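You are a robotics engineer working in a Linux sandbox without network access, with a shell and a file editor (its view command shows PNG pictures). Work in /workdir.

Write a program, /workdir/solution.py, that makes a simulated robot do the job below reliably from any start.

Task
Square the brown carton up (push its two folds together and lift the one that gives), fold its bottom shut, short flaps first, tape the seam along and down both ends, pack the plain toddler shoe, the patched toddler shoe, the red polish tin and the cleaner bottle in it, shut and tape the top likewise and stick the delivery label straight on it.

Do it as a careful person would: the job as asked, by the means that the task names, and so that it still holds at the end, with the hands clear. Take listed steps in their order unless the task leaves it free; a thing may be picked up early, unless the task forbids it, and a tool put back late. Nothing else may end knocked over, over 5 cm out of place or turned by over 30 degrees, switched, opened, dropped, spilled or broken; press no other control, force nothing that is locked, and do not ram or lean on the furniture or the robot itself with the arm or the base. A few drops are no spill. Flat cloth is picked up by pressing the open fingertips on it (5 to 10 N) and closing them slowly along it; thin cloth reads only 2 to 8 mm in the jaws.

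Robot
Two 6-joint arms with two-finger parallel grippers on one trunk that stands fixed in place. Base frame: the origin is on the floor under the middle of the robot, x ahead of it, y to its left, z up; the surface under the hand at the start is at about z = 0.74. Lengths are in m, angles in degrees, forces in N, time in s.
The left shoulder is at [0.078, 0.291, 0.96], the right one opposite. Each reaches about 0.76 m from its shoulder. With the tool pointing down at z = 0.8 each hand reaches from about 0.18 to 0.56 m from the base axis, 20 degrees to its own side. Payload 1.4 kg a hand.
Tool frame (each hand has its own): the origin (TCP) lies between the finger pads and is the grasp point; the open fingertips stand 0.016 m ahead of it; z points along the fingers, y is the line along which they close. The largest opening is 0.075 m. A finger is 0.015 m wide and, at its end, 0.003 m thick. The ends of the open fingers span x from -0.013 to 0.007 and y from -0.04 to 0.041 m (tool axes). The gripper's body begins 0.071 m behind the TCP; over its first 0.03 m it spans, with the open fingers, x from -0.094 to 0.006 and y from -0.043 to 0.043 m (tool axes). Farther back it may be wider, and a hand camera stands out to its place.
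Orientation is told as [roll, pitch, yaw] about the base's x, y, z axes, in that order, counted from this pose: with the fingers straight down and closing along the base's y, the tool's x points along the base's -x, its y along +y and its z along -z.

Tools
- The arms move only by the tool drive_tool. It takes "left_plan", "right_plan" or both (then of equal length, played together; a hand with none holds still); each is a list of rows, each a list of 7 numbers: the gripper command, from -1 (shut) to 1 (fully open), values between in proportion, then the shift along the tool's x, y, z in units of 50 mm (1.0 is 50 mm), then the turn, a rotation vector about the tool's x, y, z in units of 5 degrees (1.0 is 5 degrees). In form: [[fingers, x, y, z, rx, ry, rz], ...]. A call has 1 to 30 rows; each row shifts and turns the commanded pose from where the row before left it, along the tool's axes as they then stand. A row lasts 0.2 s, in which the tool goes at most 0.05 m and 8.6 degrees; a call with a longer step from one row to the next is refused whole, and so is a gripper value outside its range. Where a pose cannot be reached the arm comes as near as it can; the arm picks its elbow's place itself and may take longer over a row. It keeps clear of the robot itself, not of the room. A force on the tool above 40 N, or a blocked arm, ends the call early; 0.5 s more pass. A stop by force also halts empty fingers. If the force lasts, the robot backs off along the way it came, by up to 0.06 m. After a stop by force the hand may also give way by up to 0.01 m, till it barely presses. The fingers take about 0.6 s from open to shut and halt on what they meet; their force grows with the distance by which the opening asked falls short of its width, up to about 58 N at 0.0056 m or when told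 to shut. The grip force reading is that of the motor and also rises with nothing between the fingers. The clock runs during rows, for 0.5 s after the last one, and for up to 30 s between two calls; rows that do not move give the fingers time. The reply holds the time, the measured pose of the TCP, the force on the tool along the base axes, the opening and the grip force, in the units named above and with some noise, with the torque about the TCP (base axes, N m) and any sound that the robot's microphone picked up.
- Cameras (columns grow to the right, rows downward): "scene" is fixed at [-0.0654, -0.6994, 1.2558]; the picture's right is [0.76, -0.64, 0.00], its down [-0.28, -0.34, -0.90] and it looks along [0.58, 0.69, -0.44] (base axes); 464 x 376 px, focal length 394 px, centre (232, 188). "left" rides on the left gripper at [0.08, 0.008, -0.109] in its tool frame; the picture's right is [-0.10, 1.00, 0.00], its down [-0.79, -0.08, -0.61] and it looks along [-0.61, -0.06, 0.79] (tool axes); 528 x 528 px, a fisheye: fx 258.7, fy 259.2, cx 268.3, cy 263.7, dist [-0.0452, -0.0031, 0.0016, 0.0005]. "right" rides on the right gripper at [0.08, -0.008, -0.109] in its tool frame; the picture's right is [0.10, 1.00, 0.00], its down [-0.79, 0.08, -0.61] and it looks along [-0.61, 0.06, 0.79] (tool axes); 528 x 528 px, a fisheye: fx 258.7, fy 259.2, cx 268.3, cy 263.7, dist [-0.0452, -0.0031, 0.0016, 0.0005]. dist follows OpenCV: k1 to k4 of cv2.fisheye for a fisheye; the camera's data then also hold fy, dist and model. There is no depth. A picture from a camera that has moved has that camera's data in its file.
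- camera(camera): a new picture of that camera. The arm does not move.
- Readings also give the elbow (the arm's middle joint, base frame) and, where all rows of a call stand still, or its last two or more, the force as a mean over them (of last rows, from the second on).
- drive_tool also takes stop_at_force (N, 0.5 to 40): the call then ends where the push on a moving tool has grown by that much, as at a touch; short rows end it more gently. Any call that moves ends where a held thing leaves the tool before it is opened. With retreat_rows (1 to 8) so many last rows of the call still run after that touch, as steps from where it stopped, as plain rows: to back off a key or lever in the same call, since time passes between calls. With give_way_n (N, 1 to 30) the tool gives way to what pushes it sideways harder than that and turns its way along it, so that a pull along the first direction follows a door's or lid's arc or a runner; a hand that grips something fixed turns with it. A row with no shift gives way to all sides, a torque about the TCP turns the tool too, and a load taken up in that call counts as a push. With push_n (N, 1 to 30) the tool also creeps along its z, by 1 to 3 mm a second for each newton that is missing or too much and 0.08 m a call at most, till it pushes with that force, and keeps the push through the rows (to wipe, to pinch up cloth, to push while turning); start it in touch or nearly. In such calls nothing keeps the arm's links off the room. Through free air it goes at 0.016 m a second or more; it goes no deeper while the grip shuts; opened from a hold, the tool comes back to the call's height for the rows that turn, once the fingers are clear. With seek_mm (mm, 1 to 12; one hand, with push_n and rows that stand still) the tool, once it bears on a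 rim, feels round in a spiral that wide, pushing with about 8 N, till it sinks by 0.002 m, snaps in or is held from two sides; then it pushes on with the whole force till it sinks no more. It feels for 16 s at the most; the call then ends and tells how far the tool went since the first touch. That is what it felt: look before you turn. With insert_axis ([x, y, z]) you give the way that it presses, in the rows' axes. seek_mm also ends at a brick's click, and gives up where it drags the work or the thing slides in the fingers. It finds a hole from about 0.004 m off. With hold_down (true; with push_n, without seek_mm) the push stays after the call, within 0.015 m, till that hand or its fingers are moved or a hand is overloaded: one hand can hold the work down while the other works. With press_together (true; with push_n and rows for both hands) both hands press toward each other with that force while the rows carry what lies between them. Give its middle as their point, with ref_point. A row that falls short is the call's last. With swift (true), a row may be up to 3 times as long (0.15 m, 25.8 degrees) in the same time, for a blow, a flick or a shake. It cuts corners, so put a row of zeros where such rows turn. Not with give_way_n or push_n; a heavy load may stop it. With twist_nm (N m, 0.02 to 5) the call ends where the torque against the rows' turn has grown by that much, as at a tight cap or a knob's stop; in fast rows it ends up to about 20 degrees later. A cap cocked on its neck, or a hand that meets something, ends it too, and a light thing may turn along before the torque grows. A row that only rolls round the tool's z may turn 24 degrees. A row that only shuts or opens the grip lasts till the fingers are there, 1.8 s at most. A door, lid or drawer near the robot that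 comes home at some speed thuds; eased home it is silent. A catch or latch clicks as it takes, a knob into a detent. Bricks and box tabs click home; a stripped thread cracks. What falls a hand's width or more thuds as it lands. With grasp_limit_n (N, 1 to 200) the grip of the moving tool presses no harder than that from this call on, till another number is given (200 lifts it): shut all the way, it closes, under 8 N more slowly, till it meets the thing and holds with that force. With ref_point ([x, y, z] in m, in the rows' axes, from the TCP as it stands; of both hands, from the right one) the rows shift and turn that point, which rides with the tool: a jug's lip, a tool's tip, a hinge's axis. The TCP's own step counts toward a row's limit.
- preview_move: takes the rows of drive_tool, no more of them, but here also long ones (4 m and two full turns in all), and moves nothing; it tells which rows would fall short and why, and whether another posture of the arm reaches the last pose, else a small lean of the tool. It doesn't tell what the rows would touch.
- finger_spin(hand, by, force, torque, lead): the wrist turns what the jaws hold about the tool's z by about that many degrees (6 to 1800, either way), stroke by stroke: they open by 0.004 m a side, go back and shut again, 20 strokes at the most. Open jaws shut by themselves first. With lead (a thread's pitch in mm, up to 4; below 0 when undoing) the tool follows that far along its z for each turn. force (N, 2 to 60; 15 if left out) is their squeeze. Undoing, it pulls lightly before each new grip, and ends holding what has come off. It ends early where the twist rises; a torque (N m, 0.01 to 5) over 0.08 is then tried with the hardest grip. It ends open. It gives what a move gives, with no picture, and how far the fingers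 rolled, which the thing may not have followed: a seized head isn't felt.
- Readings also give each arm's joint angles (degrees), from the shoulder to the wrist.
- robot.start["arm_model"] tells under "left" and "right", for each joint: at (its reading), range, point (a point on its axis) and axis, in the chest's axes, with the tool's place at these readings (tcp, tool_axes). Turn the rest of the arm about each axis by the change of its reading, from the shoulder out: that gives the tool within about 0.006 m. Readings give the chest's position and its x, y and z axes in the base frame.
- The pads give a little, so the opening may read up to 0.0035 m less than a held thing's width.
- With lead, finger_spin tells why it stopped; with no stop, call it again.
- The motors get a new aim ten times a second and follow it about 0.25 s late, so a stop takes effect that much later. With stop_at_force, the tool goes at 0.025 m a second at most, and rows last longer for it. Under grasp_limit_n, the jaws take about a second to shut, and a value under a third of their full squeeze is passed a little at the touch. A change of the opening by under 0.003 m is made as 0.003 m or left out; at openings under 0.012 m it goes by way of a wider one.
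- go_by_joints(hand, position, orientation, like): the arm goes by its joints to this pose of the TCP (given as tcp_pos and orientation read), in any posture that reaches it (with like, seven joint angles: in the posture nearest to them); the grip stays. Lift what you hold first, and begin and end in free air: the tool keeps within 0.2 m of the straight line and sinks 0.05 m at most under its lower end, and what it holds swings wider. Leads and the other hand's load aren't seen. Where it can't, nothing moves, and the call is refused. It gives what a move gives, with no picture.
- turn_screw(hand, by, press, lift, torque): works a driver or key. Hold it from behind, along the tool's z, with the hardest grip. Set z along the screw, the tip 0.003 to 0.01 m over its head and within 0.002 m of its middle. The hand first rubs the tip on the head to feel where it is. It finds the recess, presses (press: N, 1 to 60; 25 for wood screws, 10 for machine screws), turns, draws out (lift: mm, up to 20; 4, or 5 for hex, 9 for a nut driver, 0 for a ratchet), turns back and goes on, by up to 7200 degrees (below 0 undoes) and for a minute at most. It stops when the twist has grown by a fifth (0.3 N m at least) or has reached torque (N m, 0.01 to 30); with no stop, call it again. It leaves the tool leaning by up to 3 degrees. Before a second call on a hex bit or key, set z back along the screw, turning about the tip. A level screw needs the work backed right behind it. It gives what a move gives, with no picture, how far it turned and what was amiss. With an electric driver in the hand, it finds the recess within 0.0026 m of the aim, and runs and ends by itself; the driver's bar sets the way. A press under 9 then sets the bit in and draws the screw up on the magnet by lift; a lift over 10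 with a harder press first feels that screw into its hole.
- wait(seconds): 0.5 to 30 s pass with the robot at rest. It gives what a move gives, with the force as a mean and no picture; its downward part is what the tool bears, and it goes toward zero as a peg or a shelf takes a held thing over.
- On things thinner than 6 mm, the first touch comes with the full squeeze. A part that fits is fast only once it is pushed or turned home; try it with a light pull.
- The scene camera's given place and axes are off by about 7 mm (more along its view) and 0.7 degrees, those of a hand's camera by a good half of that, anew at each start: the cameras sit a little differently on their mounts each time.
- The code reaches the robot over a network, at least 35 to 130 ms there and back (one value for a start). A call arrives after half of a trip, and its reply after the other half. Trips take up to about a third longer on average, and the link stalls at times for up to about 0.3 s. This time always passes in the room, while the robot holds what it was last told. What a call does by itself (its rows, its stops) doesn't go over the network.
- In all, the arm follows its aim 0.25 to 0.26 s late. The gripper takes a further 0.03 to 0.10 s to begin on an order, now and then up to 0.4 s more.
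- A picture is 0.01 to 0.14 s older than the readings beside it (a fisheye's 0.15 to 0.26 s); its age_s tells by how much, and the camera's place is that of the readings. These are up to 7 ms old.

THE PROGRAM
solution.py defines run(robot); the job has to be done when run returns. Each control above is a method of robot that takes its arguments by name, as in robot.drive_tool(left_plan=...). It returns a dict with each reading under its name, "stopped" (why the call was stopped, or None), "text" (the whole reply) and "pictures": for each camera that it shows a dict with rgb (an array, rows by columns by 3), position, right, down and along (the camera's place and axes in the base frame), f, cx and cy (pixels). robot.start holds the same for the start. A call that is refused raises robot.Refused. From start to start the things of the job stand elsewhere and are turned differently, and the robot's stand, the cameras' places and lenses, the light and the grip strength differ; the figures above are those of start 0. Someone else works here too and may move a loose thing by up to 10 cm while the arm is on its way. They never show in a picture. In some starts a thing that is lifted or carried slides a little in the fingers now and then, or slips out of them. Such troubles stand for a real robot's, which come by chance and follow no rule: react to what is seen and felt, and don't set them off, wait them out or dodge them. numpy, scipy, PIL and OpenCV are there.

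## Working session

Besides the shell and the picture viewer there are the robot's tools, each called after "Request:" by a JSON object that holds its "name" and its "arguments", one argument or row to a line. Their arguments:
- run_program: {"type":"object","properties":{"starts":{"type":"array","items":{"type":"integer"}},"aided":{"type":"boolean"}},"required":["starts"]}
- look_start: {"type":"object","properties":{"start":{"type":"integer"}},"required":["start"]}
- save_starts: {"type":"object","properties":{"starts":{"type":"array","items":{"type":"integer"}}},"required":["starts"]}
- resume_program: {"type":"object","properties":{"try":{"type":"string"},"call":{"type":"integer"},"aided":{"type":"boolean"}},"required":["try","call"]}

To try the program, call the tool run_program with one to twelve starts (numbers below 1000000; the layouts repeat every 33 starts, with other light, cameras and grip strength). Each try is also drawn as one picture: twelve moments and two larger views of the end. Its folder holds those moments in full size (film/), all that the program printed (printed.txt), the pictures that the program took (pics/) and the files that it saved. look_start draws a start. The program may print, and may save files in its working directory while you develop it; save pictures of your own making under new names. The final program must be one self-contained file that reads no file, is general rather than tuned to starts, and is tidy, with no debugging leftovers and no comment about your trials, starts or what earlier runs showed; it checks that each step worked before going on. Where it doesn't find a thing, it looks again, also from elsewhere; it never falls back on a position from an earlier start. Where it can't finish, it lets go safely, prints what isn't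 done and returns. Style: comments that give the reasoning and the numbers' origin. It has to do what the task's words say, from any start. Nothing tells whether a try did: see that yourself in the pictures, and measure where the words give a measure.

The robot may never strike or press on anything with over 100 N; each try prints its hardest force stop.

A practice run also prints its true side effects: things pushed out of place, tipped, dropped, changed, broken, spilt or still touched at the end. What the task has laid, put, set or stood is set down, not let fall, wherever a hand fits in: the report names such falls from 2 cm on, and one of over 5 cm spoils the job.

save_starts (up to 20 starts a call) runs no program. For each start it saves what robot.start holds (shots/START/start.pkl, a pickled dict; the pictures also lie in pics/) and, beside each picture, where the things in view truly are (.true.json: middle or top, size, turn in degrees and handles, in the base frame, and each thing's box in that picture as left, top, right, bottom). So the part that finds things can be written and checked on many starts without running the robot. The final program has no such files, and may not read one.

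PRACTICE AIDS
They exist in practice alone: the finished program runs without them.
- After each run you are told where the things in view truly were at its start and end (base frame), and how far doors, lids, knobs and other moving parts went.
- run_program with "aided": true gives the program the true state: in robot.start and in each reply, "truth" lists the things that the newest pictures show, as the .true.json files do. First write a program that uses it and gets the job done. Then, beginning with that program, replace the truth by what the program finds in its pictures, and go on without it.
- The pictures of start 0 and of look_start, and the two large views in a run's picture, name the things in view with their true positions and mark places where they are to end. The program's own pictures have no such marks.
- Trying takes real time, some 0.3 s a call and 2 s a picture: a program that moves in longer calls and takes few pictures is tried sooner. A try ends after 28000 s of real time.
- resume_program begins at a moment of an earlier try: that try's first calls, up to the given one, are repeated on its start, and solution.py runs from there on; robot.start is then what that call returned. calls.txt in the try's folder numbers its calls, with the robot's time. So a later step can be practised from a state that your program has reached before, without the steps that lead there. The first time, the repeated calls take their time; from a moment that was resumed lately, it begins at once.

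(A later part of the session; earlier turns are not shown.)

```bash
cd /workdir; cat fin/f_see.py fin/g_scene.py
```

```text
def table_tint(pictures):
    return np.median(np.vstack([tints(picture)[is_teal(picture)] for picture in pictures]), axis=0)


def sort_colours(picture, table, arms):
    """Gives the picture its map of colours, told from the table's own tint; the robot's arms count as none.

    From the table's tint, greys lie at (0.33, 0), card at (0.52, -0.28), red at (1.2, -0.05) and the
    bottle's cap at (-0.3, -0.55); the limits lie between these.
    """
    u, v = np.moveaxis(tints(picture) - table, -1, 0)
    light = cv2.GaussianBlur(picture.rgb[..., 1].astype(np.float32), (0, 0), 0.7)
    hidden = np.zeros(u.shape, np.uint8)
    away = np.linalg.norm(arms[:, :3] - picture.pose.p, axis=1)
    ahead = (picture.pose.local(arms[:, :3])[:, 2] > 0.2 * away) & (away > 2 * arms[:, 3])
    for at, size in zip(picture.pixels(arms[ahead, :3]), (arms[ahead, 3] + 0.005) / away[ahead] * picture.f[0]):
        cv2.circle(hidden, tuple(at.astype(int).tolist()), int(1.1 * size), 1, -1)
    lit = picture.rgb.max(axis=-1) > 20
    teal = lit & (u < 0.17) & (abs(v + 0.02) < 0.13)
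    red = lit & (u > 0.65) & (v > 0.06 - 0.3 * u)
    brown = lit & (u > 0.36) & (v < -0.17) & ~red
    green = lit & (u < 0.12) & (v < -0.22)
    bare = np.median(light[teal]) if teal.any() else 100
    grey = (abs(u - 0.33) < 0.14) & (abs(v) < 0.17)
    white = grey & (light > 1.35 * bare) & (hidden == 0)
    dark = (light < 1.1 * bare) & (light > 8) & (hidden == 0)
    # Scuffed paint lies on the line from the table's tint toward (0.33, -0.1).
    paint = ndimage.binary_opening(lit & (u < 0.25) & (abs(v + 0.3 * np.maximum(u, 0)) < 0.06) & (hidden == 0), np.ones((3, 3)))
    picture.colours = {"teal": teal, "paint": paint, "red": red, "brown": brown, "green": green, "white": white, "dark": dark}
    picture.hidden = hidden


class View:
    """One place of a picture as a pinhole camera would see it, so that straight edges are straight."""

    HALF = 110  # pixels

    def __init__(self, picture, centre, radius, table):
        ray = centre - picture.pose.p
        self.picture, self.pose = picture, Pose(picture.pose.p, tool_axes(ray, picture.pose.r[:, 0]))
        self.f = self.HALF / math.tan(math.asin(min(radius / np.linalg.norm(ray), 0.88)))
        across = (np.arange(2 * self.HALF + 1) - self.HALF) / self.f
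        x, y = np.meshgrid(across, across)
        rays = np.stack([x, y, np.ones_like(x)], axis=-1) @ self.pose.r.T
        self.at = picture.pixels(self.pose.p + rays).astype(np.float32)
        # Wall, soles and tape are brown too, so brown only tells of the carton where the table is behind it.
        self.over_table = table(self.pose.p + rays * (TABLE_Z - self.pose.p[2]) / np.minimum(rays[..., 2:], -1e-3))
        self.maps = {}

    def worth(self, weights):
        """What each pixel tells for a part whose colours count by these weights."""
        if weights not in self.maps:
            self.maps[weights] = sum(weight * (self.over_table if name == "brown" else 1) * cv2.remap(
                self.picture.colours[name].astype(np.float32), self.at[..., 0], self.at[..., 1], cv2.INTER_LINEAR)
                for name, weight in weights).astype(np.float32)
        return self.maps[weights]

    def outline(self, solids):
        mask = np.zeros(self.at.shape[:2], np.uint8)
        for corners in solids:
            q = self.pose.local(corners)
            at = np.clip(q[:, :2] / np.maximum(q[:, 2:], 0.01) * self.f + self.HALF, -3000, 3000)
            cv2.fillConvexPoly(mask, cv2.convexHull(np.round(16 * at).astype(np.int32)), 1, shift=4)
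        return mask

    def score(self, parts):
        total = 0.0
        for solids, weights in parts:
            mask = self.outline(solids)
            total += cv2.mean(self.worth(weights), mask)[0] * cv2.countNonZero(mask)
        return total


def climb(score, start, steps, halvings):
    """Compass search: it copes with a score that counts whole pixels."""
    x, best, steps = np.array(start, float), score(start), np.array(steps, float)
    for _ in range(halvings):
        for _ in range(12):
            before = x
            for move in np.diag(steps)[steps > 0]:
                for sign in (1, -1):
                    value = score(x + sign * move)
                    if value > best:
                        x, best = x + sign * move, value
                        break
            if before is x:
                break
            value = score(2 * x - before)
            if value > best:
                x, best = 2 * x - before, value
        steps /= 2
    return x, best


def cuboid(xs, ys, zs):
    return np.array(list(itertools.product(xs, ys, zs)), float)


def drum(x, y, radius, zs):
    return np.array([(x + radius * cs(a)[0], y + radius * cs(a)[1], z) for a in range(0, 360, 20) for z in zs])


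def mirrored(points):
    return np.array([(x, side * y, z) for x, y, z in points for side in (1, -1)])


def level(x, y, turn):
    return Pose((x, y, TABLE_Z), rot_z(turn))


def counts(**weights):
    return tuple(weights.items())


# A thing, in its own frame (on the table, under its middle); all sizes were measured in the pictures.
# looks: parts, each a list of convex solids and the weights that the colours count by inside their outline.
# spot: the colour, height and size by which it is first spotted; turns: those to try; sure: the least agreement.
# bulk: boxes round it, each its middle and half its size.
Thing = collections.namedtuple("Thing", "looks spot turns sure bulk")
SHOE = Thing([([mirrored([(-0.072, 0.008, 0.003), (-0.058, 0.021, 0.003), (0.025, 0.0275, 0.003), (0.055, 0.024, 0.003),
                          (0.072, 0.009, 0.005), (0.06, 0.014, 0.018), (0.025, 0.018, 0.026), (-0.005, 0.006, 0.04),
                          (-0.055, 0.017, 0.039), (-0.068, 0.006, 0.042)])], counts(red=1, teal=-1)),
              # The opening, which is not red, tells the heel from the toe.
              ([mirrored([(-0.06, 0.005, 0.039), (-0.048, 0.012, 0.037), (-0.025, 0.012, 0.035)])], counts(red=-2))],
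             ("red", 0.025, 0.06), range(0, 360, 45), 0.36, [((0, 0, 0.021), (0.072, 0.028, 0.021))])
TIN = Thing([([drum(0, 0, 0.029, (0, 0.024))], counts(red=2, teal=-1)), ([drum(0, 0, 0.04, (0, 0.024))], counts(red=-1))],
            ("red", 0.02, 0.05), (0,), 0.5, [((0, 0, 0.012), (0.029, 0.029, 0.012))])
BOTTLE = Thing([([drum(0, 0, 0.019, (0, 0.058))], counts(white=0.3, green=0.3, teal=-0.6)),
                ([drum(0, 0, 0.012, (0.072, 0.089))], counts(green=2, teal=-1))],
               ("green", 0.082, 0.025), (0,), 0.3, [((0, 0, 0.0445), (0.019, 0.019, 0.0445))])
# The label lies on its feeder, 75 mm high, with its free end (-x) toward the robot.
LABEL = Thing([([cuboid((-0.057, 0.057), (-0.038, 0.038), (0.075,))], counts(white=1.6, dark=-0.7)),
               ([cuboid((-0.07, 0.072), (-0.053, 0.053), (0.075,))], counts(white=-0.6))],
              ("white", 0.075, 0.09), (-40, 0, 40), 0.45, [((0.027, 0, 0.037), (0.06, 0.06, 0.037))])
# The tape gun lies on its side; its frame is under the handle, with x toward the nose.
GUN = Thing([([cuboid((-0.0595, 0.07), (-0.011, 0.011), (0.012, 0.046)), drum(0.125, 0.026, 0.038, (0.056,))], counts(red=1, teal=-1)),
             ([drum(0.125, 0.026, 0.055, (0.006, 0.054)), drum(0.235, -0.035, 0.0125, (0.004, 0.054))], counts(teal=-1))],
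            ("red", 0.05, 0.06), range(-60, 121, 30), 0.55,
            [((0.005, 0, 0.029), (0.065, 0.012, 0.018)), ((0.125, 0.026, 0.029), (0.05, 0.055, 0.029)), ((0.21, -0.025, 0.029), (0.038, 0.023, 0.029))])
# The flat carton, with x along its walls to the robot's right. Its bottom flaps face the robot.
FLAT = Thing([([cuboid((-0.206, 0.206), (-0.1405, 0.1405), (0, 0.008))], counts(brown=1, teal=-1))],
             ("brown", 0.005, 0.25), (-120, -90, -60), 0.6, [((0, 0, 0.007), (0.207, 0.141, 0.007))])
THINGS = {"gun": GUN, "carton": FLAT, "label": LABEL, "first shoe": SHOE, "second shoe": SHOE, "tin": TIN, "bottle": BOTTLE}
GOODS = ("first shoe", "second shoe", "tin", "bottle")


def placed_looks(looks, pose):
    return [([pose.at(solid) for solid in solids], weights) for solids, weights in looks]


def bulk_blocks(thing, pose):
    return [(pose @ Pose(middle), np.array(half)) for middle, half in thing.bulk]


def bulk_balls(thing, pose):
    return np.vstack([block_balls(*block) for block in bulk_blocks(thing, pose)])


# The squared carton: creases 240 by 170 mm apart, walls 111 mm high, long flaps 85 and short ones 79 mm, board 4 mm.
# Its frame lies amid the walls, with x along the long walls (to the robot's left) and y toward the robot.
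LONG, SHORT, WALL, FLAP = 0.12, 0.085, 0.0555, 0.085
OUTSIDE = vec(0.124, 0.089)
OPEN, HALF_SHUT, SHUT = "open", "short flaps in", "shut"


class Carton:
    """The squared carton: where it is, whether it lies on a long wall, and how its two ends are."""

    def __init__(self, place, lying, lower, upper, shear=0.0):
        self.place, self.lying, self.lower, self.upper, self.shear = np.array(place, float), lying, lower, upper, shear
        self.below, self.above = (WALL + (0.0025 if end == SHUT else FLAP + 0.001) for end in (lower, upper))

    def frame(self):
        """On the table under the walls' middle."""
        return level(*self.place)

    def walls(self):
        """The walls' frame. When it lies, its upper end faces the robot."""
        if self.lying:
            return self.frame() @ Pose((0, 0, 0.004 + SHORT * cs(self.shear)[0]), rot(vec(1, 0, 0), -90))
        return self.frame() @ Pose((0, 0, self.below))

    def height(self):
        return self.below + self.above

    def block(self):
        half = vec(OUTSIDE[0] + abs(SHORT * cs(self.shear)[1]), OUTSIDE[1], self.height() / 2)
        return self.walls() @ Pose((0, 0, (self.above - self.below) / 2)), half

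    def looks(self):
        def plate(xs, ys, zs):
            corners = cuboid(xs, ys, zs)
            return corners + np.outer(corners[:, 1], (-cs(self.shear)[1], cs(self.shear)[0] - 1, 0))
        x, y = OUTSIDE
        ends = [-self.below + 0.006 * (self.lower == OPEN), self.above - 0.006 if self.upper == OPEN else WALL]
        solids = [plate((-x, x), (side * y, side * (y - 0.005)), (-self.below, self.above)) for side in (1, -1)]
        solids += [plate((side * x, side * (x - 0.005)), (-y, y), ends) for side in (1, -1)]
        solids += [plate((-x, x), (-y, y), (z,)) for z, end in ((-self.below, self.lower), (self.above, self.upper)) if end == SHUT]
        if self.upper == HALF_SHUT:
            solids += [plate((side * x, side * 0.043), (-y, y), (WALL,)) for side in (1, -1)]
        return placed_looks([(solids, counts(brown=1, teal=-1))], self.walls())

    def at(self, x):
        """The same carton at other numbers: its place, and its shear if there is a fourth."""
        return Carton(x[:3], self.lying, self.lower, self.upper, *x[3:])


def fit(pictures, model, guess, steps, table, leeway=0.03, most=3, halvings=6):
    """Moves a model till it covers its colours best, in the pictures that show the place best.

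    Returns its numbers and how well they agree: 1 where all of its outline has the right colour.
    """
    corners = np.vstack([solid for solids, _ in model(guess) for solid in solids])
    centre = (corners.min(axis=0) + corners.max(axis=0)) / 2
    radius = np.linalg.norm(corners - centre, axis=1).max() + leeway

    def shows(picture):
        at = picture.pixels(np.vstack([corners, centre]))
        inside = np.linalg.norm(at - picture.c, axis=1) < 250
        column, row = np.clip(at.astype(int), 0, np.array(picture.hidden.shape) - 1).T
        ray = centre - picture.pose.p
        return np.mean(inside & (picture.hidden[row, column] == 0)) ** 2 * -ray[2] / (ray @ ray)

    views = [View(picture, centre, radius, table) for picture in sorted(pictures, key=shows)[-most:] if shows(picture) > 0.1]
    if not views:
        return np.array(guess, float), 0.0
    areas = [max(cv2.countNonZero(view.outline(model(guess)[0][0])), 1) for view in views]

    def score(x):
        parts = model(x)
        return np.mean([view.score(parts) / area for view, area in zip(views, areas)])

    return climb(score, guess, steps, halvings)


def spots(pictures, colour, height, size):
    """Places where most pictures show a colour at this height, the likeliest first."""
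    grid = table_grid(0.005) + height * UP
    votes, seen = 0.0, 0.5
    for picture in pictures:
        near = np.linalg.norm(grid - picture.pose.p, axis=-1) < 0.65
        shown = near * picture.sample(((picture.hidden == 0) & (picture.rgb.max(axis=-1) > 20)).astype(np.float32), grid)
        votes, seen = votes + shown * picture.sample(picture.colours[colour].astype(np.float32), grid), seen + shown
    share = ndimage.gaussian_filter(votes / seen, size / 0.015)
    peaks = (share == ndimage.maximum_filter(share, int(size / 0.005) | 1)) & (share > 0.12)
    return grid[peaks][np.argsort(-share[peaks]), :2]


# Views for the first look round: the place looked at (x, y), from how far, how steeply down, swung by how much off
# the line from the shoulder, and rolled by how much. They cover the table, and differ enough in every joint to
# tell the arms' errors apart.
SURVEY = {"left": [(0.35, 0.25, 0.34, 85, 25, -40), (0.5, 0.15, 0.28, 85, 50, -40), (0.6, 0.05, 0.34, 40, 50, 0),
                   (0.45, -0.1, 0.4, 40, 50, -40), (0.4, 0.1, 0.4, 40, -25, -40), (0.35, 0.1, 0.28, 85, -50, 0),
                   (0.55, -0.1, 0.34, 60, -50, 40), (0.55, 0.25, 0.34, 50, -50, 40)],
          "right": [(0.6, -0.05, 0.34, 40, 50, 0), (0.4, -0.55, 0.34, 40, 50, 0), (0.6, -0.55, 0.4, 40, 25, -40),
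                    (0.5, -0.5, 0.28, 85, 50, -40), (0.35, -0.5, 0.4, 60, 25, 40), (0.45, -0.15, 0.28, 72, -25, 0),
                    (0.6, -0.35, 0.4, 40, -50, 40), (0.45, -0.4, 0.4, 40, -25, -40)]}
CELL = 0.005  # of the table's map


def view_pose(hand, target, distance, down, swing, roll=0.0):
    """The hand's pose whose camera has the target 14 degrees above its picture's middle, clear of the fingers."""
    out = rot_z(swing) @ unit((target - arm_base(hand)) * vec(1, 1, 0))
    ray = out * cs(down)[0] - UP * cs(down)[1]
    c, s = cs(down - 14 + 37.6)  # the camera looks 37.6 degrees off the fingers' line
    r = rot(ray, roll) @ tool_axes(out * c - UP * s, -out * s - UP * c)
    return Pose(target - distance * ray - r @ vec(0.08, 0.008 * SIDE[hand], -0.109), r)


class Scene:
    """What the hands' cameras have found out about the table and the things on it."""

    def __init__(self, rig):
        self.rig, self.places, self.tint = rig, {}, {}
        self.carton = None  # once it is squared
        self.free = np.ones(table_grid(CELL).shape[:2], bool)  # table without clutter
        self.edge = 0.0  # the table's near edge

    def on_table(self, points):
        cells = np.round((points[..., :2] - (MAP_X[0], MAP_Y[0])) / CELL).astype(int)
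        inside = np.clip(cells, 0, np.array(self.free.shape) - 1)
        return self.free[inside[..., 0], inside[..., 1]] & np.all(cells == inside, axis=-1)

    def survey(self):
        rig, shots, arms = self.rig, [], []
        rig.blocks["unseen things"] = (Pose((0.5, 0, TABLE_Z)), vec(1, 1, 0.095))
        rig.blocks["unseen back"] = (Pose((0.9, 0, TABLE_Z)), vec(0.22, 1, 0.4))

        def shoot(hand):
            picture = rig.picture(hand)
            shots.append((hand, rig.joints(hand), picture))
            arms.append(np.vstack([rig.balls(h) for h in HANDS]))

        for h in HANDS:
            shoot(h)
        rig.park(*HANDS)
        for h in HANDS:
            for x, y, *how in SURVEY[h]:
                rig.travel(h, view_pose(h, vec(x, y, TABLE_Z), *how))
                shoot(h)
            rig.park(h)
        rig.arms = calibrate(shots, {h: rig.arms[h].mount for h in HANDS})
        self.tint = {h: table_tint([picture for hand, _, picture in shots if hand == h]) for h in HANDS}
        pictures = [picture for _, _, picture in shots]
        for (h, _, picture), balls in zip(shots, arms):
            sort_colours(picture, self.tint[h], balls)
        for name in THINGS:
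            self.locate(name, "right" if name in ("gun", "carton") else "left", pictures)
        self.map_table(pictures)
        del rig.blocks["unseen things"], rig.blocks["unseen back"]

    def map_table(self, pictures):
        """The table is where any picture shows its paint; what else stands on it is clutter to keep clear of."""
        grid = table_grid(CELL)
        bare = np.any([picture.sample(picture.colours["paint"].astype(np.uint8), grid)
                       * (np.linalg.norm(grid - picture.pose.p, axis=-1) < 0.75) for picture in pictures], axis=0)
        bare = ndimage.binary_opening(ndimage.binary_closing(bare, np.ones((4, 4))), np.ones((3, 3)))
        rows, columns = np.flatnonzero(bare.sum(axis=1) > 30), np.flatnonzero(bare.sum(axis=0) > 15)
        self.edge = grid[rows[0], 0, 0]
        self.free[:] = False
        self.free[rows[0]:rows[-1] + 1, columns[0]:columns[-1] + 1] = True
        clutter = self.free & ~bare
        for name, place in self.places.items():
            for block, half in bulk_blocks(THINGS[name], level(*place)):
                # A thing also hides the table beside it, the more the higher it is.
                clutter &= np.any(abs(block.local(grid)[..., :2]) > half[:2] + 0.012 + 2 * half[2], axis=-1)
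        pieces, count = ndimage.label(ndimage.binary_opening(clutter, np.ones((4, 4))))
        for n in range(1, count + 1):
            middle, size, turn = cv2.minAreaRect(grid[pieces == n][:, :2].astype(np.float32))
            if abs(wrap(turn)) > 45:
                size, turn = size[::-1], turn - 90 * np.sign(turn)
            foot, half = level(*middle, turn), np.array(size) / 2 + 0.005
            if half[1] > 0.17 and abs(middle[1] + 0.15) < 0.2:  # the instruction card, which leans back by 30 degrees
                self.rig.blocks[f"clutter {n}"] = (foot @ Pose((-half[0], 0, 0), rot(vec(0, 1, 0), 29)) @ Pose((0.1, 0, 0.1)), vec(0.1, half[1], 0.23))
            else:
                self.rig.blocks[f"clutter {n}"] = (foot, vec(*half, 0.11))
            log("   clutter", np.round(middle, 2), half.round(2), round(turn))
        self.free &= ~ndimage.binary_dilation(pieces > 0, iterations=2)
        log("   edge", self.edge)

    def look(self, hand):
        picture = self.rig.picture(hand)
        sort_colours(picture, self.tint[hand], np.vstack([self.rig.balls(h) for h in HANDS]))
        return picture

    def views(self, hand, target, distance, down):
        """Pictures of a place, one after the other, each from a new side."""
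        rig, used = self.rig, []
        options = itertools.product((1, 1.2, 1.45, 1.7), (0, -12, 12, -24), (0, 25, -25, 50, -50))
        for farther, steeper, swing in sorted(options, key=lambda o: 60 * o[0] + abs(o[1]) + 0.4 * abs(o[2])):
            pose = view_pose(hand, target, distance * farther, down + steeper, swing)
            if margin(hand, pose) < 5 or any(np.linalg.norm(pose.p - p) < 0.1 for p in used):
                continue
            balls = rig.balls(hand, pose)
            if min(rig.room(balls), gap_between(balls, rig.balls(OTHER[hand]))) > 0.03:
                used.append(pose.p)
                rig.travel(hand, pose)
                yield self.look(hand)

    def put(self, name, place):
        self.places[name] = np.array(place, float)
        for i, block in enumerate(bulk_blocks(THINGS[name], level(*place))):
            self.rig.blocks[f"{name} {i}"] = block

    def remove(self, name):
        """The thing has left the table, or is about to."""
        self.rig.blocks = {key: block for key, block in self.rig.blocks.items() if not key.startswith(name)}

    def search(self, name, pictures):
        """Looks for a thing in the pictures: first where it was, then all over. Notes its place if it is found."""
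        thing = THINGS[name]
        colour, height, size = thing.spot
        steps = vec(size / 5, size / 5, 10 * (len(thing.turns) > 1))

        def fitted(guess, **how):
            return fit(pictures, lambda x: placed_looks(thing.looks, level(*x)), guess, steps, self.on_table, **how)

        place, agrees = fitted(self.places[name]) if name in self.places else (None, 0)
        if agrees < thing.sure or np.linalg.norm((place - self.places[name])[:2]) > 0.015:
            others = [block for key, block in self.rig.blocks.items() if key.startswith(tuple(THINGS)) and not key.startswith(name)]
            seen = [at for at in spots(pictures, colour, height, size)
                    if all(np.any(abs(block.local((*at, 0))[:2]) > half[:2]) for block, half in others)]
            middle = np.array(thing.bulk[len(thing.bulk) // 2][0])
            tries = [fitted((*(at - (rot_z(turn) @ middle)[:2]), turn), leeway=0.05, halvings=3) for at in seen[:8] for turn in thing.turns]
            if tries:
                place, agrees = max(fitted(max(tries, key=lambda t: t[1])[0]), (place, agrees), key=lambda t: t[1])
        log("   search", name, compare(name, place), "q%.2f" % agrees)
        if agrees >= thing.sure:
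            self.put(name, place)
        return agrees >= thing.sure

    def locate(self, name, hand, pictures=()):
        """Finds a thing in the pictures, or else in new ones: of where it was, then of the whole table."""
        def more():
            if name in self.places:
                middle = level(*self.places[name]).at(THINGS[name].bulk[len(THINGS[name].bulk) // 2][0])
                yield from itertools.islice(self.views(hand, middle, 0.15 + 1.2 * THINGS[name].spot[2], 68), 2)
            for h in (hand, OTHER[hand]):
                self.rig.park(OTHER[h])
                for x, y in ((0.4, 0.0), (0.6, 0.05), (0.55, 0.3 * SIDE[h]), (0.35, 0.3 * SIDE[h]), (0.45, 0.55 * SIDE[h])):
                    yield from itertools.islice(self.views(h, vec(x, y - 0.1 * (h == "right"), TABLE_Z), 0.32, 60), 1)
            self.rig.park(OTHER[hand])

        if not (pictures and self.search(name, pictures)):
            pictures = []
            for picture in more():
                pictures.append(picture)
                if self.search(name, pictures):
                    break
            else:
                raise Trouble(f"the {name} is not to be seen")
        return level(*self.places[name])

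    def set_carton(self, carton):
        self.remove("carton")
        self.carton, self.rig.blocks["carton"] = carton, carton.block()

    def carton_pictures(self, *hands):
        """Two pictures of the carton, low enough to show where it meets the table."""
        pictures = []
        for h in hands:
            pictures += itertools.islice(self.views(h, self.carton.block()[0].p - 0.03 * UP, 0.36, 45), 2 // len(hands))
        return pictures

    def fit_carton(self, pictures, carton, shear_step=0.0):
        x = (*carton.place, carton.shear)
        for steps in ((0.02, 0.02, 6, 0), (0.006, 0.006, 2, shear_step)):
            x, agrees = fit(pictures, lambda x: carton.at(x).looks(), x, steps, self.on_table, leeway=0.04, most=4, halvings=4)
        log("   carton", compare("box", carton.at(x)), "q%.2f" % agrees)
        return carton.at(x), agrees

    def locate_carton(self, *hands, shear_step=0.0):
        carton, agrees = self.fit_carton(self.carton_pictures(*hands), self.carton, shear_step)
        self.set_carton(carton)
        return carton
```

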